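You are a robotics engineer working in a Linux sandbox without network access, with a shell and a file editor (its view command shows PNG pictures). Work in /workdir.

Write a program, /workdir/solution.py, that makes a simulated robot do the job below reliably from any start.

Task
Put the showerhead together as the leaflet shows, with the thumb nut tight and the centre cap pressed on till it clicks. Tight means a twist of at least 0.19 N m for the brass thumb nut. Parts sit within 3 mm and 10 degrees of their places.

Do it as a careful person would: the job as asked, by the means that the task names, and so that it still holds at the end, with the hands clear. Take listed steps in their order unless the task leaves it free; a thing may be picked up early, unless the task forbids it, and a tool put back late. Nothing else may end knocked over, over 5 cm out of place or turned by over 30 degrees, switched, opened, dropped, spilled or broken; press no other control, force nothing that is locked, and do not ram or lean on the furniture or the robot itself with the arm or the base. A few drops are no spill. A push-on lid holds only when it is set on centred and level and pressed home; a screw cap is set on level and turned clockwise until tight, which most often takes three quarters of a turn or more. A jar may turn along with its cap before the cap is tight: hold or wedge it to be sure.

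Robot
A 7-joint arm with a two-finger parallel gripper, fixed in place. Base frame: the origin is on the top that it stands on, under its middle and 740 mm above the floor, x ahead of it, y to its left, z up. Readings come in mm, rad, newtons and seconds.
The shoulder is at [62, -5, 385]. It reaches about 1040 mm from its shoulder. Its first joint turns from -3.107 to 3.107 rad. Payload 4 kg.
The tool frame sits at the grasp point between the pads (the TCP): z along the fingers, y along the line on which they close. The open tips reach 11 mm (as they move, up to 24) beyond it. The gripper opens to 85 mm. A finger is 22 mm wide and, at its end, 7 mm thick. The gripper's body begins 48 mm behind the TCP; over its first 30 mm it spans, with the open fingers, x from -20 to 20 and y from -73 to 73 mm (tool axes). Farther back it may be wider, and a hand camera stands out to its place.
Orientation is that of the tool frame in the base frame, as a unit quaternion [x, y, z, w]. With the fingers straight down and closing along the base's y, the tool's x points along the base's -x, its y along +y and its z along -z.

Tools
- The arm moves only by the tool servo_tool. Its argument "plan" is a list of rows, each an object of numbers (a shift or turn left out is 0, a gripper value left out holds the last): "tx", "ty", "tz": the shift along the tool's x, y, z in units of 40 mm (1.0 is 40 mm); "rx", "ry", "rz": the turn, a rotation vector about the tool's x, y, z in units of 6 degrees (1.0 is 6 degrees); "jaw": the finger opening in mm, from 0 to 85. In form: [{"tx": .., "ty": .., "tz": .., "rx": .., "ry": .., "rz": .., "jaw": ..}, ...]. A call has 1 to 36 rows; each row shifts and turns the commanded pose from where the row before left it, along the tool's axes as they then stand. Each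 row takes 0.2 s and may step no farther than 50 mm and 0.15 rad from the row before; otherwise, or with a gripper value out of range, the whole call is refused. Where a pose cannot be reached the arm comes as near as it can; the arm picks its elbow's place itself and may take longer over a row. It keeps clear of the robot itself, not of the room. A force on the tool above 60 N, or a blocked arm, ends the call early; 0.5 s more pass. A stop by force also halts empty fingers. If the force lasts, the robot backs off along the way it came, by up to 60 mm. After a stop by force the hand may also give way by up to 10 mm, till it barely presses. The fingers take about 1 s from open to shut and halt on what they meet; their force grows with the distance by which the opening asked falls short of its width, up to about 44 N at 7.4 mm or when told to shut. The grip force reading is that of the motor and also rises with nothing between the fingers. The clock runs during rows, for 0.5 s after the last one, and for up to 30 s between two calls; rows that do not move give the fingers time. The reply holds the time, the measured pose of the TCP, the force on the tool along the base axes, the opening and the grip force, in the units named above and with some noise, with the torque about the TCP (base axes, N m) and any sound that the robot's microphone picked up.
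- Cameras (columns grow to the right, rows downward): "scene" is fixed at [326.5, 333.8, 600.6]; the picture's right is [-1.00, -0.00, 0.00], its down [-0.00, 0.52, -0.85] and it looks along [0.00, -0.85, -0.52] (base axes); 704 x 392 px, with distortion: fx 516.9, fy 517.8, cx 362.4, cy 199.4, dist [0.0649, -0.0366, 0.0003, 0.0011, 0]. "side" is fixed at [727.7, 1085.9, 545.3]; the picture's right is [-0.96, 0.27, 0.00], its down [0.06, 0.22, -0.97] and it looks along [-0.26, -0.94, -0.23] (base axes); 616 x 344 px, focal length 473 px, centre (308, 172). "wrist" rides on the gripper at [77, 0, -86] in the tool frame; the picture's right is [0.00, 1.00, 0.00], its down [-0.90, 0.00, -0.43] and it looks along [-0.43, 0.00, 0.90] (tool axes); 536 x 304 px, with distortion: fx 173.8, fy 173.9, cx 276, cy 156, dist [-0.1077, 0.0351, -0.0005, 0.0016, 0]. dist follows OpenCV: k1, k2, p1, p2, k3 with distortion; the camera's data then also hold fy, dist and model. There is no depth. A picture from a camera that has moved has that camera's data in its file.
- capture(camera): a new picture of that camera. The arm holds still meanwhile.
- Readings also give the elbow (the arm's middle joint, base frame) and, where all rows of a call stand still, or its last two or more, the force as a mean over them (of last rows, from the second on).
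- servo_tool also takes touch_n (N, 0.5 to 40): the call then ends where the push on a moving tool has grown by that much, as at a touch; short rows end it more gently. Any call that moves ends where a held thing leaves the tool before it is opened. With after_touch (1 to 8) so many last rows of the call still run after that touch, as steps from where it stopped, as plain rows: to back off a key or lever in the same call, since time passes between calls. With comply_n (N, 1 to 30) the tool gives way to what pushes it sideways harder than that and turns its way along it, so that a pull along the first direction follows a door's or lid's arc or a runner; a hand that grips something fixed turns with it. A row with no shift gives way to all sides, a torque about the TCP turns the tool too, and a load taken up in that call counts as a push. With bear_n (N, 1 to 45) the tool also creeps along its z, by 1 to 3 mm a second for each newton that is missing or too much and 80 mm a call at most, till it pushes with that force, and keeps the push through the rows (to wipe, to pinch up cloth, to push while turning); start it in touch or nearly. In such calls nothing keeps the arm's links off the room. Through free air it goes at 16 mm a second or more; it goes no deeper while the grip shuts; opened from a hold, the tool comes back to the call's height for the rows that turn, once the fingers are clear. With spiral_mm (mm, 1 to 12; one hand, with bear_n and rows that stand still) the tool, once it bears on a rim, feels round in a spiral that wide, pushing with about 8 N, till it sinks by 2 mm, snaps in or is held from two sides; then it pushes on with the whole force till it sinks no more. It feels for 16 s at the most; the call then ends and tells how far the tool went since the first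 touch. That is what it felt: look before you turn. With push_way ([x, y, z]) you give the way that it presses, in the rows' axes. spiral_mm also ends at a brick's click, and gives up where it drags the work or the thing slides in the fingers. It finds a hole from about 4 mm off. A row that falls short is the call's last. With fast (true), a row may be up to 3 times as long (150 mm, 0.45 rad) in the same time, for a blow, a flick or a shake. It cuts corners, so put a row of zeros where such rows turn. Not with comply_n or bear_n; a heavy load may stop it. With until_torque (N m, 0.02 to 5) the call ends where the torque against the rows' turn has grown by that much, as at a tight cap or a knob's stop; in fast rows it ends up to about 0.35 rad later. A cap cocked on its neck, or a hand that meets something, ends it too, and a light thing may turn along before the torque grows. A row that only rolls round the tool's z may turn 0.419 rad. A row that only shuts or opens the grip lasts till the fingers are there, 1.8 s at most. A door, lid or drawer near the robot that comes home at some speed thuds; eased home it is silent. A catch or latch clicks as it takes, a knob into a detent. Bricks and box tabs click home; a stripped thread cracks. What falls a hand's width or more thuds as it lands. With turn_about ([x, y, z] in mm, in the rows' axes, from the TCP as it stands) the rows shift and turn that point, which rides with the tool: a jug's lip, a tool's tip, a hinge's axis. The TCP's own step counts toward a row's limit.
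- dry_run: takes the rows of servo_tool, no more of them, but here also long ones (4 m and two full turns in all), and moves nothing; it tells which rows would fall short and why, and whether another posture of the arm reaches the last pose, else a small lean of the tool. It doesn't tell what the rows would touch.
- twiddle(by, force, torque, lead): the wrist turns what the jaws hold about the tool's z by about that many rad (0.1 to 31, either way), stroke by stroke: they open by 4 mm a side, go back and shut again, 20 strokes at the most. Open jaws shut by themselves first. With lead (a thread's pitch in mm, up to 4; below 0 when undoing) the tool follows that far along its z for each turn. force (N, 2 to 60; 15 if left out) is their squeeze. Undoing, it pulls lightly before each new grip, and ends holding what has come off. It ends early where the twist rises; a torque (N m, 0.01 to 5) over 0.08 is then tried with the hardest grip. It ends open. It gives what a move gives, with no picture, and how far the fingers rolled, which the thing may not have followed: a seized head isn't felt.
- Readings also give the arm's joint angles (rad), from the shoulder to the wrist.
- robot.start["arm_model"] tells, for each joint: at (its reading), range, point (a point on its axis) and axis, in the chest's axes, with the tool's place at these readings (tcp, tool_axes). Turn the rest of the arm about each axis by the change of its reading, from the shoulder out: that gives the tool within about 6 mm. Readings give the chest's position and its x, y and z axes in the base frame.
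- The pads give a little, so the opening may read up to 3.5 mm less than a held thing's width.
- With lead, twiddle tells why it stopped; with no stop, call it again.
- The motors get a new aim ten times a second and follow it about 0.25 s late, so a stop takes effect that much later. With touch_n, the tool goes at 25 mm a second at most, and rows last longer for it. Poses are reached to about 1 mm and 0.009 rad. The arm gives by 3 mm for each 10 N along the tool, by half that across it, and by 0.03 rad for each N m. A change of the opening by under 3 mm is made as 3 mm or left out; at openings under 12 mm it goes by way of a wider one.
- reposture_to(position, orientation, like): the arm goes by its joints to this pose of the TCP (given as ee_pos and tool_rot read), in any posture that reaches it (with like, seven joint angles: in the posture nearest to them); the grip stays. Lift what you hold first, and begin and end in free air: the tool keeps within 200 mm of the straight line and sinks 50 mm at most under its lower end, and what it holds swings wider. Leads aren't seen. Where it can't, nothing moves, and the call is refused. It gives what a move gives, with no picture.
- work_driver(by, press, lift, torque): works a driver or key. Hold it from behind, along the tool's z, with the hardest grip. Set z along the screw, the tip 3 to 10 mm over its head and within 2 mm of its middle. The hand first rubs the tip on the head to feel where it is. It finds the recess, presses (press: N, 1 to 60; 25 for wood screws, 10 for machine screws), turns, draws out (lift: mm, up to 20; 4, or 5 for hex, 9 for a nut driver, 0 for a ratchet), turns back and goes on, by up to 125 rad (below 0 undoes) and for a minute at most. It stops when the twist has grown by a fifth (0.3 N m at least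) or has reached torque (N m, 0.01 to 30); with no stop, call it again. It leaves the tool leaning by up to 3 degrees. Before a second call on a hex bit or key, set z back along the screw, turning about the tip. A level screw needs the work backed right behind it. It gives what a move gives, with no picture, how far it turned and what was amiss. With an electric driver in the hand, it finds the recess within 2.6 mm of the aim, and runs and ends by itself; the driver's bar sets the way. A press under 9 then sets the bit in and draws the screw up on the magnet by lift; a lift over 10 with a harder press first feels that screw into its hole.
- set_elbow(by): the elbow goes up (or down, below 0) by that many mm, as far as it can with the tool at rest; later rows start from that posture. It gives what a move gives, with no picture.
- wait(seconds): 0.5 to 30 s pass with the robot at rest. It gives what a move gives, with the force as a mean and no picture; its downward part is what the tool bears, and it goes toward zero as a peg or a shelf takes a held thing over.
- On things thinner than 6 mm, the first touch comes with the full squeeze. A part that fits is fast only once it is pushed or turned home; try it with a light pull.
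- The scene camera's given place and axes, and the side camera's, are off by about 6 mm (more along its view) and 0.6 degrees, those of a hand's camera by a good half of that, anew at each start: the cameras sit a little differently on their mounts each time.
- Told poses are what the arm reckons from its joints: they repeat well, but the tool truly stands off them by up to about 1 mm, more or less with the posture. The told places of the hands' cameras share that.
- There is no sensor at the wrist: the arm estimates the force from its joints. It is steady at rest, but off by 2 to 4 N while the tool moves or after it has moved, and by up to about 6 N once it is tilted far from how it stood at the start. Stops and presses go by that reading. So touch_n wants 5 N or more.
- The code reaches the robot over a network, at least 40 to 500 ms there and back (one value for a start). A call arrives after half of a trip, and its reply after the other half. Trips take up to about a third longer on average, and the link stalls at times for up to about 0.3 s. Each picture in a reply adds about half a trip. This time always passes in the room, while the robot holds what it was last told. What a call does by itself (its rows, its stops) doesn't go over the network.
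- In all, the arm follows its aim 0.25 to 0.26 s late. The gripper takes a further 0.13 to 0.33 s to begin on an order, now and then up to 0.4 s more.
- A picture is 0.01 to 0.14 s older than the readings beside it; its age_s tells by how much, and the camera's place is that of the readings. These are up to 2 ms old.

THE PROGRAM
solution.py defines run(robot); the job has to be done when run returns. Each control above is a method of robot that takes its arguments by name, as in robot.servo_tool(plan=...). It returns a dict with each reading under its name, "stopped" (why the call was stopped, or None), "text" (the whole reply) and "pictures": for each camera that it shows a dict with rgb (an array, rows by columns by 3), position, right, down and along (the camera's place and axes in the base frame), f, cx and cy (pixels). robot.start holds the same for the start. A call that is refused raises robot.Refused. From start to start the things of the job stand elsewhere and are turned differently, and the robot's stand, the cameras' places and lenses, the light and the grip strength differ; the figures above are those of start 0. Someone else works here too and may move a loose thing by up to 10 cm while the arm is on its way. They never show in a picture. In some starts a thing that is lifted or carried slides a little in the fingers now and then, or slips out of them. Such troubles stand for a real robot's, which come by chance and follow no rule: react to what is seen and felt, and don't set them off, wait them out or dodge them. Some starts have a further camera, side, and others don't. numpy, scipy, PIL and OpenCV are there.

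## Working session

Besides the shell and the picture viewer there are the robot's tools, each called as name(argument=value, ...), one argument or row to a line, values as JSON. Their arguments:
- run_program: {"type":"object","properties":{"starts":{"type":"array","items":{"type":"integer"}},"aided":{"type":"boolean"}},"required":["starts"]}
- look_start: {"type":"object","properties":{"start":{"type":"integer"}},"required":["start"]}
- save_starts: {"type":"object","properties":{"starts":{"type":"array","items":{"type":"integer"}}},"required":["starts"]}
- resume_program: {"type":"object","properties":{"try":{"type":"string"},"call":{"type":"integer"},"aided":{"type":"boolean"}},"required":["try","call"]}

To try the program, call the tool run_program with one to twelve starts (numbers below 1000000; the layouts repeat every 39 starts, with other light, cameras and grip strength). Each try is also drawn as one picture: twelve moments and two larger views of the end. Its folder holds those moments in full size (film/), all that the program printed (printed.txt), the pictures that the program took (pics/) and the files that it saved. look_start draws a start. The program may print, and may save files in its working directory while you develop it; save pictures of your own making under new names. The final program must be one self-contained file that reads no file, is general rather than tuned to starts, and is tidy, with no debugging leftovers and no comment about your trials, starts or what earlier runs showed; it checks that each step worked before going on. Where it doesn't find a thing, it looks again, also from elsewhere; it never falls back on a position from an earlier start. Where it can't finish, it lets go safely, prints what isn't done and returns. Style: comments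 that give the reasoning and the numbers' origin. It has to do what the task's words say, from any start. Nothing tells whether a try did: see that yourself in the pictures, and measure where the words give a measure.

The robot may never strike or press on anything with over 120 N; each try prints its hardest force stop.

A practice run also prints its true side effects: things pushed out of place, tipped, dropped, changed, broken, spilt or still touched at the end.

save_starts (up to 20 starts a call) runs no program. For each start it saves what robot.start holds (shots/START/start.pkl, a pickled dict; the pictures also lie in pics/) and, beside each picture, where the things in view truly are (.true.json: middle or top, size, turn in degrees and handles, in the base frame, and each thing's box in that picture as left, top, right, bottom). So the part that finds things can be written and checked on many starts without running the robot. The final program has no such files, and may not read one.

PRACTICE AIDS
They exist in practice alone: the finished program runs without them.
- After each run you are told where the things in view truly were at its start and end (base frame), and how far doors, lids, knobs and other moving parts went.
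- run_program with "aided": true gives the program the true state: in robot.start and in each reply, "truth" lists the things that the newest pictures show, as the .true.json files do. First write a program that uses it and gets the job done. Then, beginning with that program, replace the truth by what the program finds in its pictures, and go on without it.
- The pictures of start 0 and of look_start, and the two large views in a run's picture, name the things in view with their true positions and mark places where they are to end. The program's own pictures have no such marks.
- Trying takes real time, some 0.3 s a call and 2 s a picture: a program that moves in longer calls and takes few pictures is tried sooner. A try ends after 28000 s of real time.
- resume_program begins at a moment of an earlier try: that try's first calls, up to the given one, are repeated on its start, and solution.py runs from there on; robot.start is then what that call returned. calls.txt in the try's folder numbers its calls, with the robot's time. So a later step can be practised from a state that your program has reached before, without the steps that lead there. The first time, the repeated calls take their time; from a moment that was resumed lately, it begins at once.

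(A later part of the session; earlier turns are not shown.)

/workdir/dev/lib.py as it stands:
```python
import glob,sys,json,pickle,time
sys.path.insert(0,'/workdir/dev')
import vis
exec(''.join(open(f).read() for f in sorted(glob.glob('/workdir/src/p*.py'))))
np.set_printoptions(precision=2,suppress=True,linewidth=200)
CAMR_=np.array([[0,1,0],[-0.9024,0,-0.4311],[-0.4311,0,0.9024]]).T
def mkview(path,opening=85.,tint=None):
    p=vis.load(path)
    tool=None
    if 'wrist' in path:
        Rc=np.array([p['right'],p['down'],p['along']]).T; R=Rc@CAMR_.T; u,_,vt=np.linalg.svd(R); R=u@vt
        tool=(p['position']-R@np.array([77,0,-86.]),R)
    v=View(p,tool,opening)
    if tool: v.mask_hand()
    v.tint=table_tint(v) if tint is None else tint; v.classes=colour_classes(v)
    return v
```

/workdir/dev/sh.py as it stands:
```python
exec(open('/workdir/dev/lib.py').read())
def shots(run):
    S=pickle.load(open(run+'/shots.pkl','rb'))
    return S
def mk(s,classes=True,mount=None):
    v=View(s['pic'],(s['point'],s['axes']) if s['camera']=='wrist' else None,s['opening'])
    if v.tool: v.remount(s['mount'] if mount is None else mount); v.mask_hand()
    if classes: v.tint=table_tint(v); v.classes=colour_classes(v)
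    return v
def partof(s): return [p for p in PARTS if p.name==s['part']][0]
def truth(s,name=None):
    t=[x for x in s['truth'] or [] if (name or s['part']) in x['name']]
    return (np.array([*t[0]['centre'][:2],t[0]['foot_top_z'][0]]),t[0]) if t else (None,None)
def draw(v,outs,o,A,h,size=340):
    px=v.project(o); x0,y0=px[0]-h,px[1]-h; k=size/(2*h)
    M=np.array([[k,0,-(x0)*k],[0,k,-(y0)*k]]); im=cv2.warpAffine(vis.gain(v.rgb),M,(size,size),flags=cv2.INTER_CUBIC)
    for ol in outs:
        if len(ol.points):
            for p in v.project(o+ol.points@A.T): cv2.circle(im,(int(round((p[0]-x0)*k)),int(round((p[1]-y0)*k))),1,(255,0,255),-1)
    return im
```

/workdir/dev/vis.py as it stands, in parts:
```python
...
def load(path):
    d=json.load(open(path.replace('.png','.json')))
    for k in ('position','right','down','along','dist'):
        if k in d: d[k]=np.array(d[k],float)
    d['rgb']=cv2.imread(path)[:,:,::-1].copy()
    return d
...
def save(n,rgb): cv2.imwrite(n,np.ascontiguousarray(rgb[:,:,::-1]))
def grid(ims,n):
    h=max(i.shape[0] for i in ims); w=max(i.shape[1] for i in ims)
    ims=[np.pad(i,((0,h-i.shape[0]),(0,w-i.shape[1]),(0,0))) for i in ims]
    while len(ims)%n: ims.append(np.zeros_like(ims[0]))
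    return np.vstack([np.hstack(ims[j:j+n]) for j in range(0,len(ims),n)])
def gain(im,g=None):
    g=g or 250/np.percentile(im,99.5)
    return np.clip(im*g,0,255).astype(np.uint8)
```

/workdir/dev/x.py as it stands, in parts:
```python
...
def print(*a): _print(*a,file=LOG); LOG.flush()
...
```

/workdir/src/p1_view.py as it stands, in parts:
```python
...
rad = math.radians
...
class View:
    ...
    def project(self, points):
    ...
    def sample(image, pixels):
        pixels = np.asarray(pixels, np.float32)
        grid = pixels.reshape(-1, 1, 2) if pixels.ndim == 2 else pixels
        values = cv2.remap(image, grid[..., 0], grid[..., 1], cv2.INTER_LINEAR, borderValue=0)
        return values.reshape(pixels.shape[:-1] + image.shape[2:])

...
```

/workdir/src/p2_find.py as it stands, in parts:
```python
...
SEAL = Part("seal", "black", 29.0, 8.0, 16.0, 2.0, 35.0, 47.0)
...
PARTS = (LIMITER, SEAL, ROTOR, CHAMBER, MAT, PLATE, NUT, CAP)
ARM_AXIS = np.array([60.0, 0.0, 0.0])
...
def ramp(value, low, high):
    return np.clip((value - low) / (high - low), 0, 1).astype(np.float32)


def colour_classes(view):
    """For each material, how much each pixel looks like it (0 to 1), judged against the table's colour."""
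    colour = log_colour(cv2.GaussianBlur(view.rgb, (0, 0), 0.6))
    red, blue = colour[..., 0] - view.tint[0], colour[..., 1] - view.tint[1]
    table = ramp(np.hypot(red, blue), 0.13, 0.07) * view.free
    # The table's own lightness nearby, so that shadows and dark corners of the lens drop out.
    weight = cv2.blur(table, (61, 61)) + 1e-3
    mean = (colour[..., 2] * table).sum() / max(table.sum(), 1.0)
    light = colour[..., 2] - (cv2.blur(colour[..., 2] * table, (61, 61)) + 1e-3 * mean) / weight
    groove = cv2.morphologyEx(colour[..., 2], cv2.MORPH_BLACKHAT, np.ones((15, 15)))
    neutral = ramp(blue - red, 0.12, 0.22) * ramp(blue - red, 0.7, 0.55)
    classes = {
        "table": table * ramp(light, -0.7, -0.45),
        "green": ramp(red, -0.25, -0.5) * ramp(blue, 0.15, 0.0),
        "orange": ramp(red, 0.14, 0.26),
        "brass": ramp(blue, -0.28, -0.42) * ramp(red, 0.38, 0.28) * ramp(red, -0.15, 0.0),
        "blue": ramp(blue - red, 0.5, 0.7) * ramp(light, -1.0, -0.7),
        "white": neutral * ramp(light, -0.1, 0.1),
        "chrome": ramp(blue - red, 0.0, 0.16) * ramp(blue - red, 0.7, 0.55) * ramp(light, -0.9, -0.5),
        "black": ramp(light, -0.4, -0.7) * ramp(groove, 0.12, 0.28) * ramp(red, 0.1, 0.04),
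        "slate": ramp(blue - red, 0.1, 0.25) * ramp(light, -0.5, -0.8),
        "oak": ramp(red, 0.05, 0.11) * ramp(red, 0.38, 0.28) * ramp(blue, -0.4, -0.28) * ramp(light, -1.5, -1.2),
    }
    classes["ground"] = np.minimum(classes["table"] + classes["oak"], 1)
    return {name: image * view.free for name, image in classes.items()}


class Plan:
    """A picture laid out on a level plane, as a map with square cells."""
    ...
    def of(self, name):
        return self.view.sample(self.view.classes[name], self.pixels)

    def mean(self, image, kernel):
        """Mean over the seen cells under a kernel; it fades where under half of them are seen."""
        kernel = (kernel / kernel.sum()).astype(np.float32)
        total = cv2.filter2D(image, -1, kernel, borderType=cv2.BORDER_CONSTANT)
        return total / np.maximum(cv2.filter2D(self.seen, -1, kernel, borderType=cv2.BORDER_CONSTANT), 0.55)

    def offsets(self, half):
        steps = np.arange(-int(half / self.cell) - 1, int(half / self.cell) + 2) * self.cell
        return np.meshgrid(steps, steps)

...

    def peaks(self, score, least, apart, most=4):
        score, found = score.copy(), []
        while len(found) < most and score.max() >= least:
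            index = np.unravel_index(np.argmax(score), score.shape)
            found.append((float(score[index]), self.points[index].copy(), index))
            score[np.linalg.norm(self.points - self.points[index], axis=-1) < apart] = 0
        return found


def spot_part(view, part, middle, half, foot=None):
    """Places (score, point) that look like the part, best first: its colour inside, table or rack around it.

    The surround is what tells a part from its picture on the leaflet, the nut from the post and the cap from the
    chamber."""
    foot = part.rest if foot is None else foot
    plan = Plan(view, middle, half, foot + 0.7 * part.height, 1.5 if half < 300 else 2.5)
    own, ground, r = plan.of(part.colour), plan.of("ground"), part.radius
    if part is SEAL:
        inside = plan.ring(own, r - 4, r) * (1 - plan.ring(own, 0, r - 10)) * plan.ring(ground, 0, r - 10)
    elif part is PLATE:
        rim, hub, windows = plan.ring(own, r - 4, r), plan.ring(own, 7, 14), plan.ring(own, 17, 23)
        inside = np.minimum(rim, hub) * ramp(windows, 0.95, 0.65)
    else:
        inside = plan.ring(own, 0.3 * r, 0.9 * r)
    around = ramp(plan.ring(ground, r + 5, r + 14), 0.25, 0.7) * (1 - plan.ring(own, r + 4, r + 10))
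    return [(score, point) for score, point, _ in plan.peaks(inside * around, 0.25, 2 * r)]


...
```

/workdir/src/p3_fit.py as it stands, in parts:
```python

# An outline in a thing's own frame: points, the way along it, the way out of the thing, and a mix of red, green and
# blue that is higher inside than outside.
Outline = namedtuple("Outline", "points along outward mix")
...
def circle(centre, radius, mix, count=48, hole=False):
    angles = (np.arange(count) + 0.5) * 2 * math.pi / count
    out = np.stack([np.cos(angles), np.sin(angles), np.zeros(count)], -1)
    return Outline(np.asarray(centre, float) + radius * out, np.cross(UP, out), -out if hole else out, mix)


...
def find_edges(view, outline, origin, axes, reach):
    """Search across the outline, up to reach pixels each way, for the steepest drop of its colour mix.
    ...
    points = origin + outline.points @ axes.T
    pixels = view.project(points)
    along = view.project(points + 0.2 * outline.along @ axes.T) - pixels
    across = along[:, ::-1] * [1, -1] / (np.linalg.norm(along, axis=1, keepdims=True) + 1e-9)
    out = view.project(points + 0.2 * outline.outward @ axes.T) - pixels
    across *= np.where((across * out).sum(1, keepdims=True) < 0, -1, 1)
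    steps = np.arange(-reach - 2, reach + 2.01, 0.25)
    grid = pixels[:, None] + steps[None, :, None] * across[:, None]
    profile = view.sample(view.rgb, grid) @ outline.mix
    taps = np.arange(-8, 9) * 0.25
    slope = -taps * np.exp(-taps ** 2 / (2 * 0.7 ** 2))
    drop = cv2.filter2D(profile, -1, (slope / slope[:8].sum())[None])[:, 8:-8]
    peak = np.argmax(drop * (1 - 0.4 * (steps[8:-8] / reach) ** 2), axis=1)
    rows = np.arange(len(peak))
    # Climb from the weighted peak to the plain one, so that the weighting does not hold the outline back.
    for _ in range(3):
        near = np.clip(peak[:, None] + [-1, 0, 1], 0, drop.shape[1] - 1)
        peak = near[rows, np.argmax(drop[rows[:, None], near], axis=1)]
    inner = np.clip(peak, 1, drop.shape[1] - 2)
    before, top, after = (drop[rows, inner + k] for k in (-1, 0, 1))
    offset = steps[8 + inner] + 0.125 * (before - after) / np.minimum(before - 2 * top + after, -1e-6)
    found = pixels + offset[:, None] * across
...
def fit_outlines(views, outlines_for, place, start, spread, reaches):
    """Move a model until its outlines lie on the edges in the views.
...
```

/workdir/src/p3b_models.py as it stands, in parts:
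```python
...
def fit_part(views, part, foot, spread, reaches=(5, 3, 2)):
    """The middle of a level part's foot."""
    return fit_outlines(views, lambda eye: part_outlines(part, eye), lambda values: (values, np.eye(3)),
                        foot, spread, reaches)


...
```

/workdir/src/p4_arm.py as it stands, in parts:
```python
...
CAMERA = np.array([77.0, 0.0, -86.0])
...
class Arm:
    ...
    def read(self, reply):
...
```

View /workdir/dev/a.png

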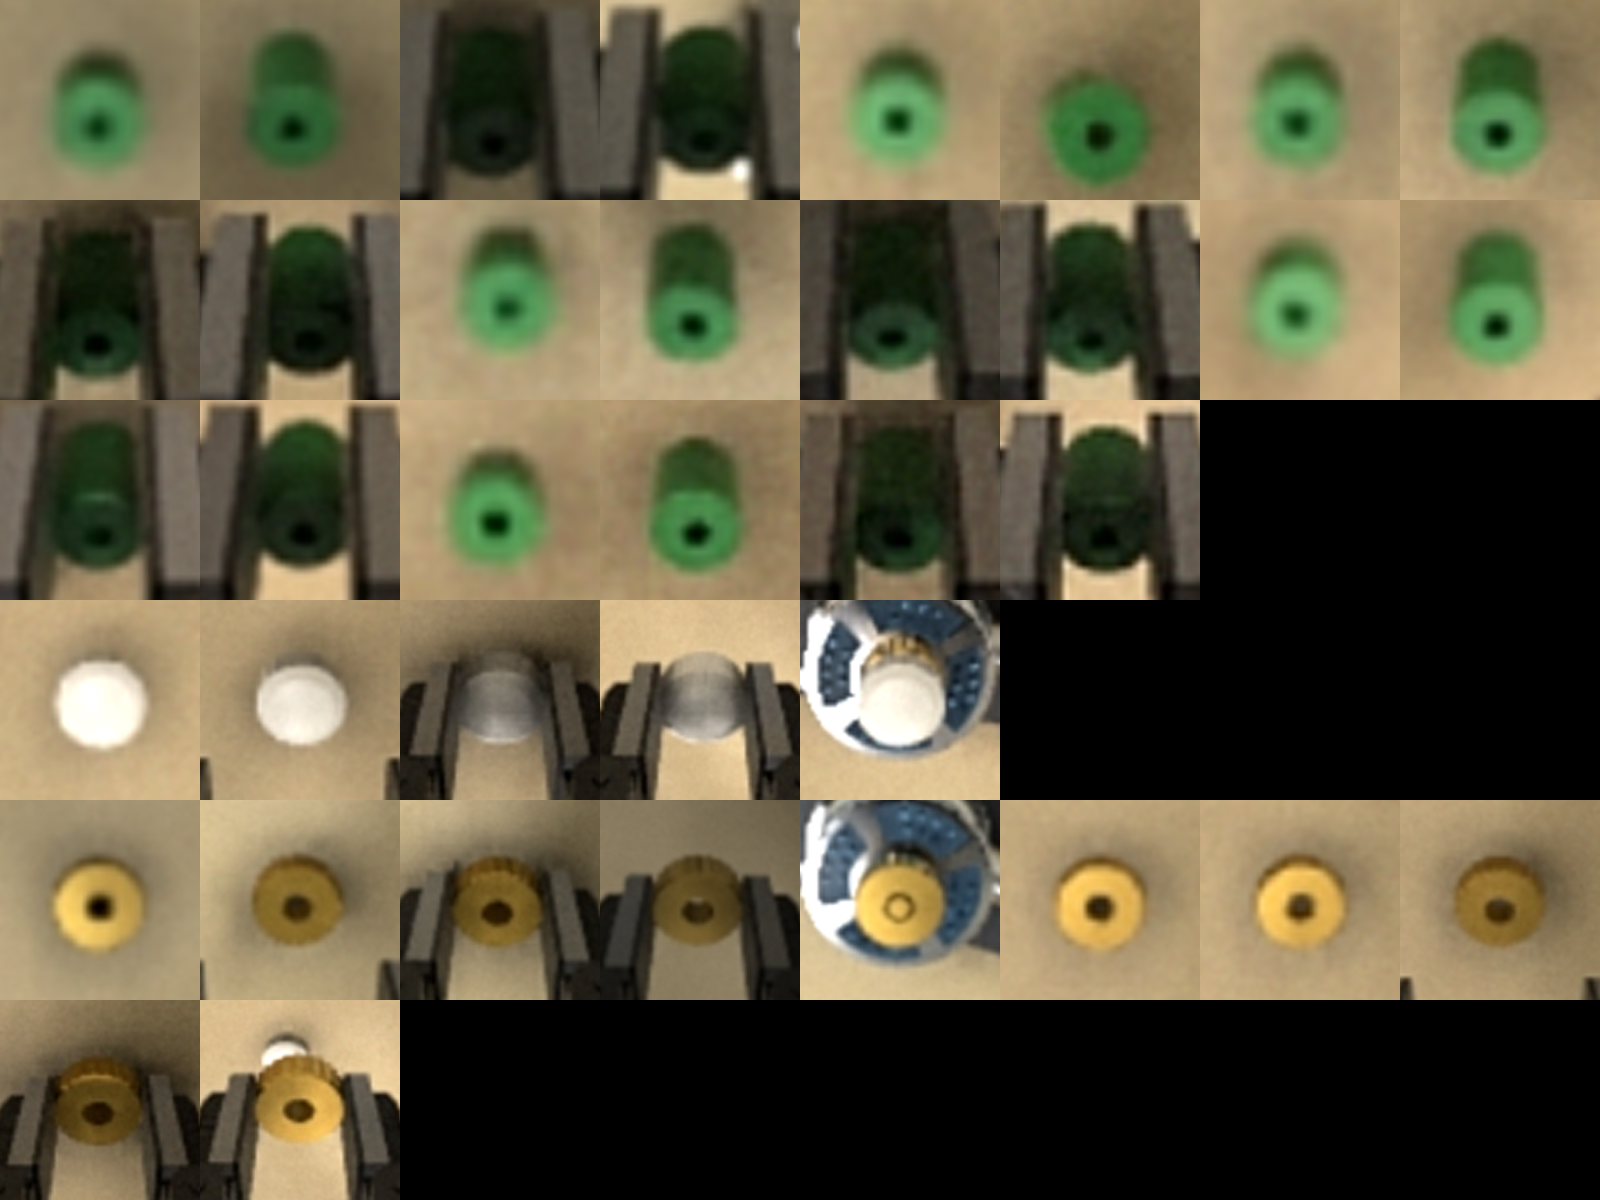

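```bash
cd /workdir && python3 - <<'E'
s=open('src/p3_fit.py').read()
s=s.replace("""# An outline in a thing's own frame: points, the way along it, the way out of the thing, and a mix of red, green and
# blue that is higher inside than outside.""","""# An outline in a thing's own frame: points, the way along it, the way out of the thing, and a mix of red, green and
# blue that is higher inside than outside (None: any change of colour will do).""")
s=s.replace("""    profile = view.sample(view.rgb, grid) @ outline.mix
    taps = np.arange(-8, 9) * 0.25
    slope = -taps * np.exp(-taps ** 2 / (2 * 0.7 ** 2))
    drop = cv2.filter2D(profile, -1, (slope / slope[:8].sum())[None])[:, 8:-8]
""","""    taps = np.arange(-8, 9) * 0.25
    slope = -taps * np.exp(-taps ** 2 / (2 * 0.7 ** 2))
    drop = cv2.filter2D(view.sample(view.rgb, grid), -1, (slope / slope[:8].sum())[None])[:, 8:-8]
    drop = np.sqrt((drop ** 2).mean(-1)) if outline.mix is None else drop @ outline.mix
""")
open('src/p3_fit.py','w').write(s)
E
cat > dev/t10.py <<'E'
exec(open('/workdir/dev/sh.py').read())
# multi-view fit of top rim radius / bore radius / height
BORE={'flow limiter':1.8,'rotor':8.3,'spray chamber':6.5,'thumb nut':4.0}
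for p in PARTS:
  for run in sys.argv[1:]:
    S=[s for s in shots(run) if s['camera']=='wrist' and s['part']==p.name and s['point'][2]<200 and s['stack'][-1] in('locate','pick') ]
    S=[s for s in S if truth(s)[0] is not None]
    if len(S)<2: continue
    S=S[-2:]; T=truth(S[-1])[0]
    if np.linalg.norm(truth(S[0])[0]-T)>2: continue
    V=[mk(s,False) for s in S]
    f0=fit_part(V[:1],p,T,[5,5,.01]).values
    x=np.array([f0[0],f0[1],T[2]+p.height]); r=p.radius; b=BORE.get(p.name)
    out=''
    for it in range(4):
        M=[]
        for v in V:
            for k,ol in enumerate([circle((0,0,0),r,None,48)]+([circle((0,0,0),b,None,24,True)] if b else [])):
                vi,g,fo,ac=find_edges(v,ol,x,np.eye(3),1.5)
                M.append((v,k,ol.points[g]/(r if k==0 else b),fo[g],ac[g]))
        def res(q): return np.concatenate([((v.project(q[:3]+pts*q[3+k])-fo)*ac).sum(1) for v,k,pts,fo,ac in M]+[[0.001*q[4]]])
        sol=least_squares(res,[*x,r,b or 0],loss='cauchy',f_scale=.3); x=sol.x[:3]; r=sol.x[3]; b=b and sol.x[4]
    print(p.name[-7:].rjust(7),run[-8:],'d',x-T,'r %.2f'%r,'b %.2f'%(b or 0),'med %.2f'%np.median(abs(sol.fun)),len(sol.fun))
E
python3 dev/t10.py runs/019_start4 runs/020_start0 runs/020_start9 runs/020_start13 runs/020_start14
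```

```text
limiter 9_start4 d [-0.34  1.17 17.75] r 6.39 b 1.68 med 0.15 142
limiter 0_start0 d [-0.39  1.14 17.43] r 6.39 b 1.80 med 0.11 142
limiter 0_start9 d [ 0.22 -2.06 18.39] r 6.27 b 1.73 med 0.20 140
limiter _start13 d [ 0.27  0.51 17.98] r 6.28 b 1.72 med 0.14 143
limiter _start14 d [-1.43 -0.18 16.97] r 6.36 b 1.80 med 0.13 141
   seal 9_start4 d [-0.23  0.9   5.59] r 29.24 b 0.00 med 0.24 79
   seal 0_start0 d [0.08 0.68 5.72] r 29.21 b 0.00 med 0.25 77
   seal 0_start9 d [-0.34 -2.69  6.74] r 29.20 b 0.00 med 0.27 85
   seal _start14 d [-0.44  0.75  3.66] r 29.61 b 0.00 med 0.26 82
  rotor 9_start4 d [-0.66  1.44  7.85] r 21.54 b 9.80 med 0.16 88
  rotor 0_start0 d [-0.62  0.68  9.14] r 21.52 b 9.75 med 0.17 87
  rotor 0_start9 d [-0.09 -1.98 10.47] r 19.00 b 9.72 med 0.22 143
  rotor _start14 d [-0.7   0.1   8.32] r 19.38 b 9.68 med 0.24 139
chamber 9_start4 d [ 0.27  0.38 20.33] r 28.88 b 6.36 med 0.10 145
chamber 0_start0 d [ 0.08  0.92 19.07] r 29.06 b 6.47 med 0.11 145
chamber 0_start9 d [-0.08 -4.87 22.68] r 28.41 b 6.15 med 0.13 145Traceback (most recent call last):
  File "/workdir/dev/t10.py", line 6, in <module>
    S=[s for s in shots(run) if s['camera']=='wrist' and s['part']==p.name and s['point'][2]<200 and s['stack'][-1] in('locate','pick') ]
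                                                                                                     ~~~~~~~~~~^^^^
IndexError: list index out of range
```

```bash
cd /workdir && cat > dev/t11.py <<'E'
exec(open('/workdir/dev/sh.py').read())
BORE={'flow limiter':1.75,'rotor':9.75,'spray chamber':6.4,'thumb nut':4.0}
def outl(p,eye):
    b=BORE.get(p.name); top=circle((0,0,p.height),p.radius,None,int(24+2*p.radius))
    return [top]+([circle((0,0,p.height),b,None,24,True)] if b else [])
for run in sys.argv[1:]:
    S=shots(run); print(run,S[-1]['mount'][:3],np.degrees(S[-1]['mount'][3:]))
    row={}
    for s in S:
        if s['stack'][-1:]!=['see_held']: continue
        p=partof(s); T,t=truth(s); v=mk(s,False); e=s['point']+s['axes']@s['hold'][0]
        f=fit_outlines([v],lambda eye:outl(p,eye),lambda x:(x,np.eye(3)),e,[5,5,.01],(3,2,1.5))
        d=(f.values-e)@s['axes']; dt=(T-e)@s['axes'] if T is not None else [9,9,9]
        row.setdefault(p.name[-6:].rjust(6),[]).append(f"{d[0]:5.2f},{d[1]:5.2f} s{f.share:.2f} T({dt[0]:4.1f},{dt[1]:4.1f},{dt[2]:4.1f})")
    for k,r in row.items(): print('  ',k,' | '.join(r[:4]))
E
python3 dev/t11.py runs/019_start4 runs/020_start0 runs/020_start9 runs/020_start13 runs/020_start14
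```

```text
runs/019_start4 [ 0.24 -3.35 -0.51] [-0.3   0.2  -0.16]
   imiter  0.38,-1.18 s0.82 T( 0.0,-0.1, 0.2) | -0.23, 0.76 s0.82 T(-1.1, 0.1, 0.0)
     seal  0.98,-0.76 s0.49 T( 0.5, 0.4,-0.4) |  1.69,-0.58 s0.51 T( 0.5, 0.4, 0.3)
    rotor  0.74,-0.46 s0.55 T( 0.4,-0.4, 0.0) | -1.36,-0.08 s0.39 T( 0.7,-0.6,-0.1)
   hamber  0.06,-1.07 s0.90 T(-0.5, 0.1, 0.5) | -0.20,-0.28 s0.62 T(-0.3, 0.4, 0.5)
   le mat  0.66,-0.89 s0.93 T( 1.1,-0.2,-0.3) |  0.49, 0.28 s0.75 T( 0.6,-0.5,-0.6)
    plate  0.63,-0.23 s0.75 T( 1.0,-0.5, 0.7) |  0.57,-0.05 s0.60 T( 0.1,-0.1, 0.9)
   mb nut -0.41,-1.02 s0.83 T( 0.2,-0.2,-0.0) |  2.65,-0.76 s0.52 T(-0.2,-0.1, 3.9)
runs/020_start0 [ 0.96 -2.52  1.81] [-0.08  0.28 -0.03]
   imiter  0.36,-0.20 s0.85 T( 0.4, 0.2,-0.0) | -2.09,-0.91 s0.32 T( 0.5,-0.5, 0.9)
     seal  0.37,-0.07 s0.43 T( 0.4,-0.1,-0.2) |  1.18,-0.30 s0.35 T( 0.6,-0.2,-1.1)
    rotor  0.71,-1.04 s0.62 T(-0.3,-0.3, 0.2) |  2.14, 0.08 s0.41 T( 0.2,-0.2,-0.0)
   hamber  0.87, 0.73 s0.88 T( 0.3,-0.5, 0.2) |  0.69, 0.21 s0.58 T( 0.2, 0.3, 0.7)
   le mat  1.16,-0.57 s0.75 T( 0.2,-0.3, 0.1) |  2.06, 0.18 s0.58 T( 0.8, 0.2, 0.5)
    plate -1.23, 0.38 s0.45 T( 0.1, 0.5, 0.1) | -0.82,-0.22 s0.45 T(-0.0,-0.1, 0.2)
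   mb nut  1.10,-0.47 s0.77 T( 1.5, 0.1, 0.1) |  1.39,-0.30 s0.90 T( 0.5, 0.1, 0.3)
   re cap  1.00,-0.87 s0.88 T(-1.1,-0.9,-0.0) |  1.05,-0.55 s0.56 T(-0.9,-0.6,-0.4)
runs/020_start9 [-2.33 -1.09 -3.37] [-0.23 -0.11 -0.32]
   imiter -0.01, 0.08 s1.00 T(-1.8, 1.4, 0.1) | -0.34,-1.00 s0.82 T(-1.8, 0.5, 0.4)
     seal  1.19, 0.05 s0.44 T(-1.2,-0.2,-0.0) |  0.10, 1.08 s0.47 T(-0.4,-1.1,-0.7)
    rotor  0.48, 0.91 s0.55 T(-1.8,-0.4, 0.2) | -0.96, 1.42 s0.39 T(-1.1,-0.7, 0.5)
   hamber -0.04, 0.92 s0.91 T(-3.0, 0.3, 0.8) | -0.25, 0.99 s0.77 T(-2.9,-0.0, 1.8)
   le mat  0.11, 1.26 s0.62 T(-2.0,-0.6, 1.0)
runs/020_start13 [4.04 1.11 6.03] [-0.12 -0.01  0.08]
   imiter  0.43, 0.04 s0.69 T(-0.8, 0.0,-0.1) |  0.97, 0.77 s0.79 T(-0.7, 0.0,-0.1)
runs/020_start14 [ 0.97  0.42 -2.26] [-0.37  0.23  0.13]
   imiter  0.54,-0.78 s0.82 T(-0.3,-0.4, 0.0) |  0.74, 1.11 s0.82 T(-0.3, 0.5, 0.1)
     seal -1.01, 0.00 s0.40 T(-0.2,-0.6,-0.1) | -0.13,-1.32 s0.35 T( 0.6,-0.4, 0.1)
    rotor  0.55,-1.00 s0.45 T(-0.0, 0.1, 0.2) |  2.29, 0.16 s0.43 T(-0.2, 0.6, 0.7)
   hamber  0.97, 0.33 s0.88 T( 0.7, 0.2, 0.4) |  1.28, 0.41 s0.47 T( 0.1,-0.1, 0.7)
```

```bash
cd /workdir && python3 - <<'E'
s=open('dev/sh.py').read()
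s=s.replace("""    S=pickle.load(open(run+'/shots.pkl','rb'))
""","""    S=pickle.load(open(run+'/shots.pkl','rb'))
    for s in S:
        if s['camera']=='wrist':
            p=s['pic']; u,_,vt=np.linalg.svd(np.array([p['right'],p['down'],p['along']]).T@CAMR_.T); s['axes0'],s['point0']=s['axes'],s['point']
            s['axes']=u@vt; s['point']=np.array(p['position'])-s['axes']@np.array([77,0,-86.])
""")
open('dev/sh.py','w').write(s)
E
python3 dev/t11.py runs/019_start4 runs/020_start0 runs/020_start9 runs/020_start14; python3 - <<'E'
exec(open('/workdir/dev/sh.py').read())
S=shots('runs/020_start0')
d=np.array([np.r_[(s['point']-s['point0'])@s['axes'],np.degrees(Rotation.from_matrix(s['axes0'].T@s['axes']).as_rotvec())] for s in S if s['camera']=='wrist'])
print(d.mean(0),d.std(0)); print(S[0]['pic'].keys())
import pickle
for i in (0,1,2):
    st=pickle.load(open(f'shots/{i}/start.pkl','rb')); p=st['pictures']['wrist']; A=Rotation.from_quat(st['tool_rot']).as_matrix()
    print((np.array(p['position'])-st['ee_pos'])@A, p['right'],p['down'],p['along'])
E
```

```text
runs/019_start4 [ 0.24 -3.35 -0.51] [-0.3   0.2  -0.16]
   imiter  0.01,-0.02 s0.84 T(-0.2, 1.1, 0.0) |  0.06, 0.02 s0.82 T(-0.5,-0.6,-0.3)
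     seal  1.02, 0.13 s0.51 T( 0.6, 1.3,-0.5) |  1.19, 0.39 s0.47 T( 0.7, 1.2,-0.3)
    rotor  1.00, 0.03 s0.56 T( 0.8, 0.2,-0.4) | -0.85, 0.41 s0.41 T( 1.5,-0.0,-0.6)
   hamber  0.35,-0.30 s0.96 T(-0.0, 0.8, 0.3) |  0.39,-0.08 s0.62 T( 0.4, 0.5, 0.4)
   le mat  1.14,-0.17 s0.78 T( 2.0, 0.5,-0.9) |  1.75, 0.17 s0.63 T( 1.9,-0.6,-0.7)
    plate  1.08, 0.26 s0.73 T( 1.7, 0.1, 0.5) |  1.34, 0.26 s0.66 T( 1.4, 0.3, 0.8)
   mb nut -0.12,-0.11 s0.83 T( 0.5, 0.7,-0.0) |  2.34, 0.02 s0.58 T( 0.2, 0.7, 2.9)
runs/020_start0 [ 0.96 -2.52  1.81] [-0.08  0.28 -0.03]
   imiter  0.93, 0.16 s0.85 T( 1.2, 0.5,-0.2) |  0.98, 0.21 s0.84 T( 0.2,-1.1,-0.1)
     seal  0.98,-0.21 s0.40 T( 1.6,-0.4,-0.7) |  1.08, 0.24 s0.35 T( 0.7, 0.4,-1.3)
    rotor  0.93,-0.05 s0.61 T( 0.1, 0.9, 0.0) | -1.41,-0.48 s0.32 T( 1.1, 0.0,-0.3)
   hamber  1.62, 0.18 s0.92 T( 1.2,-1.0,-0.0) |  1.48, 0.46 s0.70 T( 1.2, 0.6, 0.4)
   le mat  1.65, 0.13 s0.67 T( 1.1, 0.3,-0.4) |  2.74, 0.01 s0.58 T( 1.4,-0.1, 0.5)
    plate -0.36, 0.19 s0.45 T( 1.2, 0.3,-0.3) | -0.20,-0.01 s0.48 T( 0.8,-0.0,-0.2)
   mb nut  1.92, 0.20 s0.78 T( 2.5, 0.7,-0.2) |  2.08,-0.00 s0.90 T( 1.5, 0.4,-0.1)
   re cap  1.52, 0.13 s0.88 T(-0.3, 0.0,-0.4) |  1.74,-0.53 s0.60 T(-0.0,-0.6,-0.6)
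runs/020_start9 [-2.33 -1.09 -3.37] [-0.23 -0.11 -0.32]
   imiter -1.21, 0.12 s1.00 T(-2.6, 1.4,-0.3) | -1.13, 0.09 s0.82 T(-2.3, 1.6, 0.1)
     seal  0.18,-0.24 s0.45 T(-2.1,-0.6,-0.1) |  0.52, 0.18 s0.48 T( 0.1,-2.1,-0.8)
    rotor -0.27,-0.17 s0.57 T(-2.3,-1.6,-0.1) |  1.47, 0.27 s0.44 T(-2.2,-1.4, 0.2)
   hamber -0.96, 0.17 s0.92 T(-3.7,-0.5, 0.9) | -1.19, 0.18 s0.83 T(-3.3,-0.8, 1.6)
   le mat -0.53, 0.05 s0.44 T(-2.7,-1.3, 0.5)
runs/020_start14 [ 0.97  0.42 -2.26] [-0.37  0.23  0.13]
   imiter  0.77,-0.14 s0.82 T( 0.1, 0.3,-0.2) |  0.93, 0.03 s0.82 T(-0.0,-0.6,-0.0)
     seal -0.42,-0.32 s0.40 T( 0.7,-0.9,-0.3) | -0.14,-0.22 s0.36 T( 1.0, 0.6,-0.4)
    rotor  0.65, 0.07 s0.44 T( 0.2, 1.1, 0.0) | -1.25, 0.20 s0.38 T( 0.5, 0.8, 0.3)
   hamber  1.65, 0.14 s0.86 T( 1.7, 0.0, 0.1) |  1.63, 0.57 s0.61 T( 1.0, 0.5,-0.3)
[-0.87 -0.28  0.35 -0.01  0.07  0.03] [0.43 0.47 0.23 0.06 0.06 0.07]
dict_keys(['position', 'right', 'down', 'along', 'f', 'cx', 'cy', 'fy', 'dist', 'model', 'age_s', 'rgb'])
[ 77.1   1.2 -85.7] [ 0.  1. -0.] [0.9  0.   0.43] [ 0.43 -0.   -0.9 ]
[ 77.6    0.76 -86.  ] [-0.  1.  0.] [0.9  0.   0.43] [ 0.43  0.   -0.9 ]
[ 77.1   1.1 -86.1] [-0.  1. -0.] [0.9  0.   0.43] [ 0.43  0.   -0.9 ]
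```

```bash
cd /workdir && python3 - <<'E'
exec(open('/workdir/dev/sh.py').read())
for run in ['019_start4','020_start0','020_start9','020_start13','020_start14']:
    S=[s for s in shots('runs/'+run) if s['camera']=='wrist']
    d=np.array([s['point']-s['point0'] for s in S]); print(run,d.mean(0),d.std(0))
    if run in('020_start0',):
        for s in S[::2]:
            yaw=math.atan2(s['axes'][0,1],-s['axes'][1,1])
            print('   ',s['point0'].round(),round(math.degrees(yaw)),s['point']-s['point0'],s['stack'][-1])
import pickle
for i in range(0,39,3):
    st=pickle.load(open(f'shots/{i}/start.pkl','rb')); p=st['pictures']['wrist']; A=Rotation.from_quat(st['tool_rot']).as_matrix()
    print(i,st['ee_pos'],(np.array(p['position'])-st['ee_pos'])-A@CAMERA)
print(st.keys())
E
```

```text
019_start4 [ 0.06  1.02 -0.4 ] [0.24 0.3  0.4 ]
020_start0 [-0.17  1.04 -0.36] [0.2  0.3  0.23]
    [ 218. -453.  290.] -71 [-0.09  1.13 -0.44] find_body
    [ 271. -401.  129.] -160 [-0.01  1.05 -0.8 ] calibrate
    [ 215. -421.  130.] -70 [-0.15  0.85 -0.43] calibrate
    [ 159. -442.  130.] 20 [-0.48  0.84 -0.38] calibrate
    [ 382. -415.  149.] -52 [ 0.01  1.04 -0.35] locate
    [ 407. -449.  289.] -52 [-0.31  1.16 -0.37] locate
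    [ 425. -519.   76.] -55 [-0.25  0.92 -0.5 ] pick
    [ 261. -445.  126.] -170 [-0.32  0.58 -1.  ] see_held
    [ 324. -494.  151.] -62 [-0.49  1.38 -0.6 ] locate
    [ 331. -506.   40.] -100 [-0.09  1.22 -0.49] see_held
    [ 306. -417.  289.] -60 [0.22 1.28 0.04] locate
    [ 293. -393.   69.] 5 [-0.49  1.47 -0.57] pick
    [ 272. -388.  119.] -70 [-0.11  1.01 -0.32] see_held
    [  72. -292.  149.] -87 [0.06 1.03 0.05] locate
    [  73. -309.   27.] -115 [-0.11  1.1  -0.21] see_held
    [ 371. -599.  289.] -63 [ 0.05  1.22 -0.32] locate
    [ 361. -579.   84.] -60 [-0.48  1.41 -0.25] pick
    [ 282. -423.  115.] -92 [-0.19  0.68  0.03] see_held
    [ 382. -626.  149.] -63 [-0.19  1.04 -0.49] locate
    [ 391. -648.   40.] -65 [-0.61  0.86 -0.44] see_held
    [ 212. -247.  290.] -58 [-0.06  1.21 -0.48] locate
    [ 209. -550.  289.] -75 [-0.41  1.24 -0.25] locate
    [ 213. -248.  290.] -58 [-0.07  1.05 -0.24] locate
    [ 199. -214.   72.] -55 [0.33 0.42 0.25] pick
    [ 212. -354.  122.] -70 [-0.04  1.1  -0.34] see_held
    [ 195. -288.  149.] -65 [-0.05  1.05 -0.48] locate
    [ 202. -303.   27.] -50 [ 0.18  1.25 -0.41] see_heldTraceback (most recent call last):
  File "<stdin>", line 8, in <module>
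IndexError: list index out of range
```

```bash
cd /workdir && python3 - <<'E'
exec(open('/workdir/dev/sh.py').read())
for run in ['020_start9','020_start13','020_start14']:
    S=[s for s in shots('runs/'+run) if s['camera']=='wrist']
    d=np.array([s['point']-s['point0'] for s in S]); print(run,d.mean(0),d.std(0))
import pickle
for i in range(0,39,3):
    st=pickle.load(open(f'shots/{i}/start.pkl','rb')); p=st['pictures']['wrist']; A=Rotation.from_quat(st['tool_rot']).as_matrix()
    print(i,st['ee_pos'],(np.array(p['position'])-st['ee_pos'])-A@CAMERA, st['chest position'], st['arm_model']['tcp'] if 'tcp' in st['arm_model'] else '')
print(st.keys())
E
ls runs/020_start0 runs/020_start0/pics | head -20; cat runs/020_start0/pics/*wrist.json | head -c 600
```

```text
020_start9 [-0.37 -0.88 -0.27] [0.27 0.25 0.2 ]
020_start13 [ 0.51  0.48 -0.24] [0.26 0.3  0.24]
020_start14 [-1.01  0.41 -0.37] [0.28 0.24 0.35]
0 [476.3, -108.6, 328.3] [-0.1  1.2 -0.3] [-0.0, 0.1, 384.8] [476.3, -108.5, -56.5]
3 [415.6, -228.8, 276.6] [-0.8   0.15 -0.1 ] [-0.0, -0.0, 384.7] [415.5, -229.2, -108.1]
6 [-75.6, -453.8, 335.1] [-1.  -0.8 -0.7] [0.1, 0.1, 384.8] [-75.7, -453.8, -49.6]
9 [265.0, -360.3, 296.9] [-0.1  -1.12 -0.2 ] [0.1, 0.1, 384.7] [264.8, -360.5, -87.9]
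12 [547.0, -183.1, 318.7] [-0.3  0.7 -0.5] [-0.1, -0.1, 384.8] [546.8, -183.2, -66.3]
15 [205.3, -396.7, 362.0] [ 0.   0.9 -0.3] [0.1, -0.1, 384.8] [204.9, -396.7, -22.8]
18 [290.4, -459.7, 302.5] [ 0.9   0.03 -0.1 ] [0.0, -0.0, 384.8] [290.5, -459.7, -82.3]
21 [252.4, -385.8, 378.2] [ 0.2  0.8 -0.1] [-0.1, -0.1, 384.8] [252.4, -385.8, -6.6]
24 [477.4, 260.3, 319.7] [ 0.8  -0.75 -0.3 ] [0.0, 0.1, 384.8] [477.6, 260.0, -65.1]
27 [3.0, -459.7, 317.3] [-0.5   0.55 -0.1 ] [0.0, -0.0, 384.8] [2.9, -459.7, -67.4]
30 [356.8, 266.9, 327.5] [-0.8  0.4 -0.2] [0.0, -0.2, 384.8] [356.7, 267.0, -57.3]
33 [56.8, -452.1, 317.1] [ 1.4 -0.6 -0.1] [0.2, -0.1, 384.8] [56.8, -452.4, -67.5]
36 [14.3, -459.5, 358.4] [ 0.4   0.21 -0.5 ] [-0.2, -0.1, 384.8] [13.9, -459.5, -26.4]
dict_keys(['stopped', 'text', 'time', 'ee_pos', 'tool_rot', 'wrist_force', 'wrist_torque', 'gripper_width', 'gripper_force', 'joint angles', 'elbow', 'chest position', 'chest axes', 'pictures', 'arm_model'])
runs/020_start0:
calls.txt
film
film.png
log.txt
pics
printed.txt
shots.pkl
solution.py

runs/020_start0/pics:
000_scene.json
000_scene.png
000_side.json
000_side.png
000_wrist.json
000_wrist.png
003_wrist.json
003_wrist.png
005_wrist.json
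{"position": [399.2, -107.4, 414.0], "right": [0.0002, 1.0, -0.0011], "down": [0.9024, 0.0002, 0.4311], "along": [0.4311, -0.0011, -0.9024], "f": 173.8, "cx": 276.0, "cy": 156.0, "fy": 173.9, "dist": [-0.1077, 0.0351, -0.0005, 0.0016, 0], "model": "radial", "age_s": 0.051}{"position": [242.8, -524.5, 375.3], "right": [-0.9438, -0.3306, -0.0038], "down": [-0.3001, 0.8518, 0.4294], "along": [-0.1387, 0.4065, -0.9031], "f": 173.8, "cx": 276.0, "cy": 156.0, "fy": 173.9, "dist": [-0.1077, 0.0351, -0.0005, 0.0016, 0], "model": "radial", "age_s": 0.051}{"position": [218.7, -435.8, 215.3], "right": [-
```

```bash
cd /workdir && cat > solution.py <<'E'
import numpy as np
from scipy.spatial.transform import Rotation
def run(robot):
    for i in range(4):
        a=robot.servo_tool(plan=[{"tx":0.3,"tz":0.3,"rz":3}]*2)
        for k in range(2):
            r=robot.capture(camera='wrist'); p=r['pictures']['wrist']
            if i==0 and k==0: print(r.keys(), r['text'])
            e=r.get('ee_pos',a['ee_pos']); A=Rotation.from_quat(r.get('tool_rot',a['tool_rot'])).as_matrix()
            print(a['ee_pos'],r.get('ee_pos'),(np.array(p['position'])-e-A@[77,0,-86]).round(2),p['age_s'])
E
```

```text
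(no output)
```

run_program(
  starts=[0],
  aided=true,
)

```text
start 0: the program crashed; ended at 0 s after 1 calls; force stops 0; side effects: none; picture: runs/021_start0/film.png
truly, at the start (base frame, mm): green flow limiter middle [392.0, -426.0, 10.0], turned 19.0 degrees; black seal middle [331.0, -507.0, 20.0], turned 113.0 degrees; orange rotor middle [294.0, -393.0, 5.0], turned -46.0 degrees; white spray chamber middle [74.0, -309.0, 11.0], turned 171.0 degrees; blue nozzle mat middle [362.0, -579.0, 25.0], turned 133.0 degrees; chrome face plate middle [392.0, -651.0, 22.0], turned 98.0 degrees; brass thumb nut middle [200.0, -216.0, 5.0], turned -126.0 degrees; white centre cap middle [202.0, -302.0, 7.0], turned -97.0 degrees
truly, at the end (base frame, mm): green flow limiter middle [392.0, -426.0, 10.0], turned 19.0 degrees; black seal middle [331.0, -507.0, 20.0], turned 113.0 degrees; orange rotor middle [294.0, -393.0, 5.0], turned -46.0 degrees; white spray chamber middle [74.0, -309.0, 11.0], turned 171.0 degrees; blue nozzle mat middle [362.0, -579.0, 25.0], turned 133.0 degrees; chrome face plate middle [392.0, -651.0, 22.0], turned 98.0 degrees; brass thumb nut middle [200.0, -216.0, 5.0], turned -126.0 degrees; white centre cap middle [202.0, -302.0, 7.0], turned -97.0 degrees
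Traceback (most recent call last):
  File "solution.py", line 5, in run
    a=robot.servo_tool(plan=[{"tx":0.3,"tz":0.3,"rz":3}]*2)
Refused: row 1 steps farther than a row can; nothing moved
```

```bash
cd /workdir && sed -i 's/"rz":3}\]\*2/"rz":1.3}]*4/; s/"tz":0.3/"tz":0.1/' solution.py
```

```text
(no output)
```

run_program(
  starts=[0],
  aided=true,
)

```text
start 0: the program ran to its end; ended at 6 s after 12 calls; force stops 0; side effects: none; picture: runs/022_start0/film.png
truly, at the start (base frame, mm): green flow limiter middle [392.0, -426.0, 10.0], turned 19.0 degrees; black seal middle [331.0, -507.0, 20.0], turned 113.0 degrees; orange rotor middle [294.0, -393.0, 5.0], turned -46.0 degrees; white spray chamber middle [74.0, -309.0, 11.0], turned 171.0 degrees; blue nozzle mat middle [362.0, -579.0, 25.0], turned 133.0 degrees; chrome face plate middle [392.0, -651.0, 22.0], turned 98.0 degrees; brass thumb nut middle [200.0, -216.0, 5.0], turned -126.0 degrees; white centre cap middle [202.0, -302.0, 7.0], turned -97.0 degrees
truly, at the end (base frame, mm): green flow limiter middle [392.0, -426.0, 10.0], turned 19.0 degrees; black seal middle [331.0, -507.0, 20.0], turned 113.0 degrees; orange rotor middle [294.0, -393.0, 5.0], turned -46.0 degrees; white spray chamber middle [74.0, -309.0, 11.0], turned 171.0 degrees; blue nozzle mat middle [362.0, -579.0, 25.0], turned 133.0 degrees; chrome face plate middle [392.0, -651.0, 22.0], turned 98.0 degrees; brass thumb nut middle [200.0, -216.0, 5.0], turned -126.0 degrees; white centre cap middle [202.0, -302.0, 7.0], turned -97.0 degrees
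dict_keys(['stopped', 'text', 'taken', 'truth', 'pictures']) taken
[429.8, -98.9, 312.1] None [ 0.18  0.8  -0.3 ] 0.039
[429.8, -98.9, 312.1] None [ 0.18  0.7  -0.2 ] 0.035
[395.4, -66.9, 296.4] None [-0.28  0.52  0.07] 0.04
[395.4, -66.9, 296.4] None [-0.08  0.42  0.27] 0.036
[381.9, -30.2, 282.9] None [-0.24  0.65 -0.2 ] 0.034
[381.9, -30.2, 282.9] None [-0.24  0.95 -0.2 ] 0.03
[380.9, -29.8, 282.7] None [-0.2   0.93  0.2 ] 0.037
[380.9, -29.8, 282.7] None [-0.2   0.93  0.1 ] 0.033
```

```bash
cd /workdir && cat > dev/t12.py <<'E'
exec(open('/workdir/dev/sh.py').read())
tiles=[]
V=[]
for run in ['019_start4','020_start0','020_start9','020_start13','020_start14']:
    for s in shots('runs/'+run):
        if s['part']=='seal' and s['camera']=='wrist' and s['point'][2]>250 and truth(s)[0] is not None:
            V.append((mk(s),truth(s)[0])); break
for i in (1,7,13,24,30):
    tr=json.load(open(f'shots/{i}/pics/000_scene.true.json'))['things']; t=[x for x in tr if 'seal' in x['name']][0]
    V.append((mkview(f'shots/{i}/pics/000_scene.png'),np.array([*t['centre'][:2],16.])))
for v,T in V:
    pl=Plan(v,T,60,21.6,0.75)
    im=vis.gain(v.sample(v.rgb,pl.pixels))
    c=np.stack([pl.of('black'),pl.of('ground'),pl.of('slate')*0],-1)
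    tiles.append(np.vstack([im,(c*255).astype(np.uint8)]))
    print([(round(a,2),int(np.linalg.norm(b[:2]-T[:2]))) for a,b in spot_part(v,SEAL,ARM_AXIS,950)])
vis.save('dev/a.png',vis.grid(tiles,10))
E
python3 dev/t12.py
```

```text
[(0.36, 0)]
[(0.39, 1)]
[]
[]
[(0.31, 0)]
[(0.43, 8)]
[]
[]
[]
[]
```

View /workdir/dev/a.png

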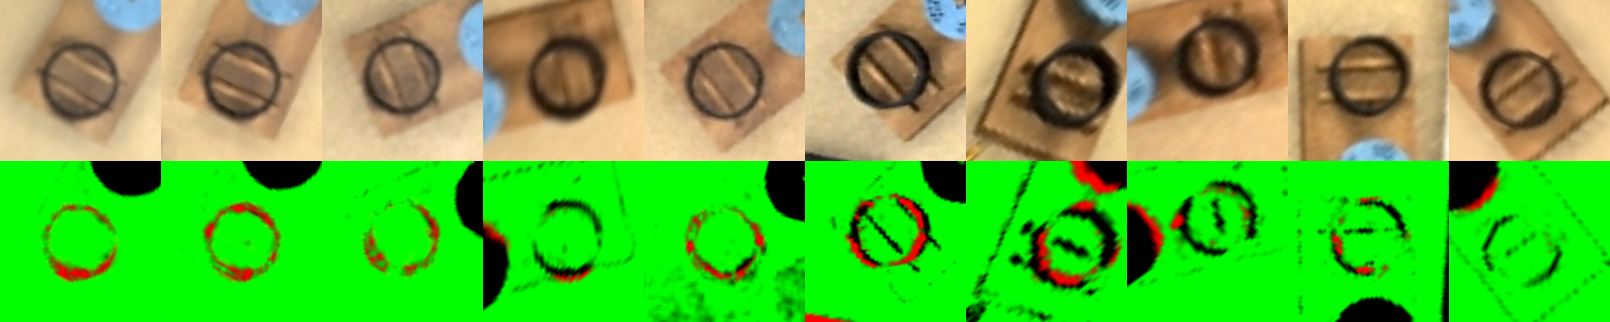

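```bash
cd /workdir && python3 - <<'E'
s=open('src/p2_find.py').read()
s=s.replace("""ramp(light, -0.4, -0.7) * ramp(groove, 0.12, 0.28) * ramp(red, 0.1, 0.04),""","""ramp(light, -0.4, -0.7) * ramp(groove, 0.15, 0.35),""")
s=s.replace("""    def peaks(self""","""    def closed_ring(self, image, inner, outer):
        \"\"\"The mean over a ring's weakest sixth.\"\"\"
        x, y = self.offsets(outer)
        ring, sixth = (np.hypot(x, y) >= inner) & (np.hypot(x, y) <= outer), np.arctan2(y, x) // rad(60) % 6
        return np.min([self.mean(image, ring & (sixth == k)) for k in range(6)], axis=0)

    def peaks(self""")
s=s.replace("""        inside = plan.ring(own, r - 4, r) * (1 - plan.ring(own, 0, r - 10)) * plan.ring(ground, 0, r - 10)
""","""        inside = plan.closed_ring(own, r - 4, r) * ramp(plan.ring(ground, 0, r - 10), 0.3, 0.6)
        inside *= ramp(plan.ring(own, 0, r - 10), 0.7, 0.4)
""")
open('src/p2_find.py','w').write(s)
E
python3 dev/t12.py; cat > dev/t13.py <<'E'
exec(open('/workdir/dev/lib.py').read())
from multiprocessing import Pool
def one(i):
    v=mkview(f'shots/{i}/pics/000_scene.png'); tr=json.load(open(f'shots/{i}/pics/000_scene.true.json'))['things']
    s=''
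    for part in PARTS:
        if not any(w in part.name for w in sys.argv[1:]): continue
        t=[x for x in tr if part.name in x['name']]
        f=spot_part(v,part,ARM_AXIS,950)
        s+=' | '+('' if t else 'hidden ')+' '.join(f"{sc:.2f}{'' if t and np.linalg.norm(p[:2]-t[0]['centre'][:2])<35 else 'X'}" for sc,p in f)
    return f'{i}{s}'
print(';  '.join(Pool(4).map(one,range(39))))
E
python3 dev/t13.py seal plate; nproc
```

```text
[(0.63, 0)]
[(0.71, 1)]
[(0.75, 4)]
[(0.58, 3)]
[(0.76, 0)]
[(0.72, 8)]
[(0.32, 33)]
[]
[(0.87, 2)]
[(0.79, 9)]
0 | 0.39 | 0.44 0.34X 0.31X 0.29X;  1 | 0.72 | 0.73 0.41X 0.34X 0.30X;  2 | 0.29 | 0.77 0.41X 0.33X 0.33X;  3 | 0.85 | 0.73 0.38X 0.36X 0.34X;  4 | 0.67 | 0.56 0.36X 0.33X 0.32X;  5 | 0.43 | 0.42 0.37X 0.33X 0.30X;  6 | 0.71 | 0.39X 0.37X 0.33 0.33X;  7 | 0.32 | 0.33X 0.33X 0.32X 0.31X;  8 | 0.68 | 0.82 0.40X 0.32X 0.28X;  9 | 0.86 | 0.84 0.39X 0.33X 0.32X;  10 | 0.36 | 0.73 0.33X 0.33X 0.33X;  11 | 0.63 | 0.69 0.33X 0.33X 0.31X;  12 | 0.90 | 0.57 0.39X 0.34X 0.31X;  13 |  | 0.57 0.34X 0.28X 0.26X;  14 | 0.82 | 0.53 0.36X 0.30X 0.29X;  15 | 0.81 | 0.65 0.36X 0.33X 0.32X;  16 | 0.27 | 0.69 0.42X 0.34X 0.33X;  17 | 0.77 0.27X | 0.70 0.33X 0.32X 0.32X;  18 | 0.35 0.27X | 0.76 0.33X 0.33X 0.33X;  19 | 0.81 | 0.52 0.38X 0.35X 0.35X;  20 | 0.64 | 0.74 0.37X 0.37X 0.32X;  21 | 0.65 | 0.64 0.38X 0.33X 0.33X;  22 | 0.30 | 0.65 0.37X 0.33X 0.32X;  23 | 0.42 | 0.76 0.37X 0.33X 0.32X;  24 | 0.87 | 0.65 0.40X 0.33X 0.29X;  25 | 0.75 | 0.87 0.41X 0.33X 0.27X;  26 | 0.77 | 0.84 0.37X 0.32X 0.26X;  27 | 0.33 0.30X | 0.65 0.35X 0.33X 0.33X;  28 | 0.32 | 0.52 0.33X 0.30X 0.27X;  29 | 0.27 | 0.82 0.33X 0.31X 0.30X;  30 | 0.79 | 0.48 0.35X 0.33X 0.30X;  31 | 0.44 | 0.86 0.37X 0.34X 0.27X;  32 | 0.26 | 0.72 0.43X 0.32X 0.28X;  33 | 0.69 | 0.69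 0.39X 0.33X 0.29X;  34 | 0.59 | 0.57 0.40X 0.33X 0.32X;  35 | 0.61 | 0.63 0.37X 0.32X 0.31X;  36 | 0.82 | 0.65 0.39X 0.32X 0.29X;  37 | 0.80 | 0.40X 0.36 0.33X 0.28X;  38 | 0.33 | 0.62 0.35X 0.32X 0.32X
2
```

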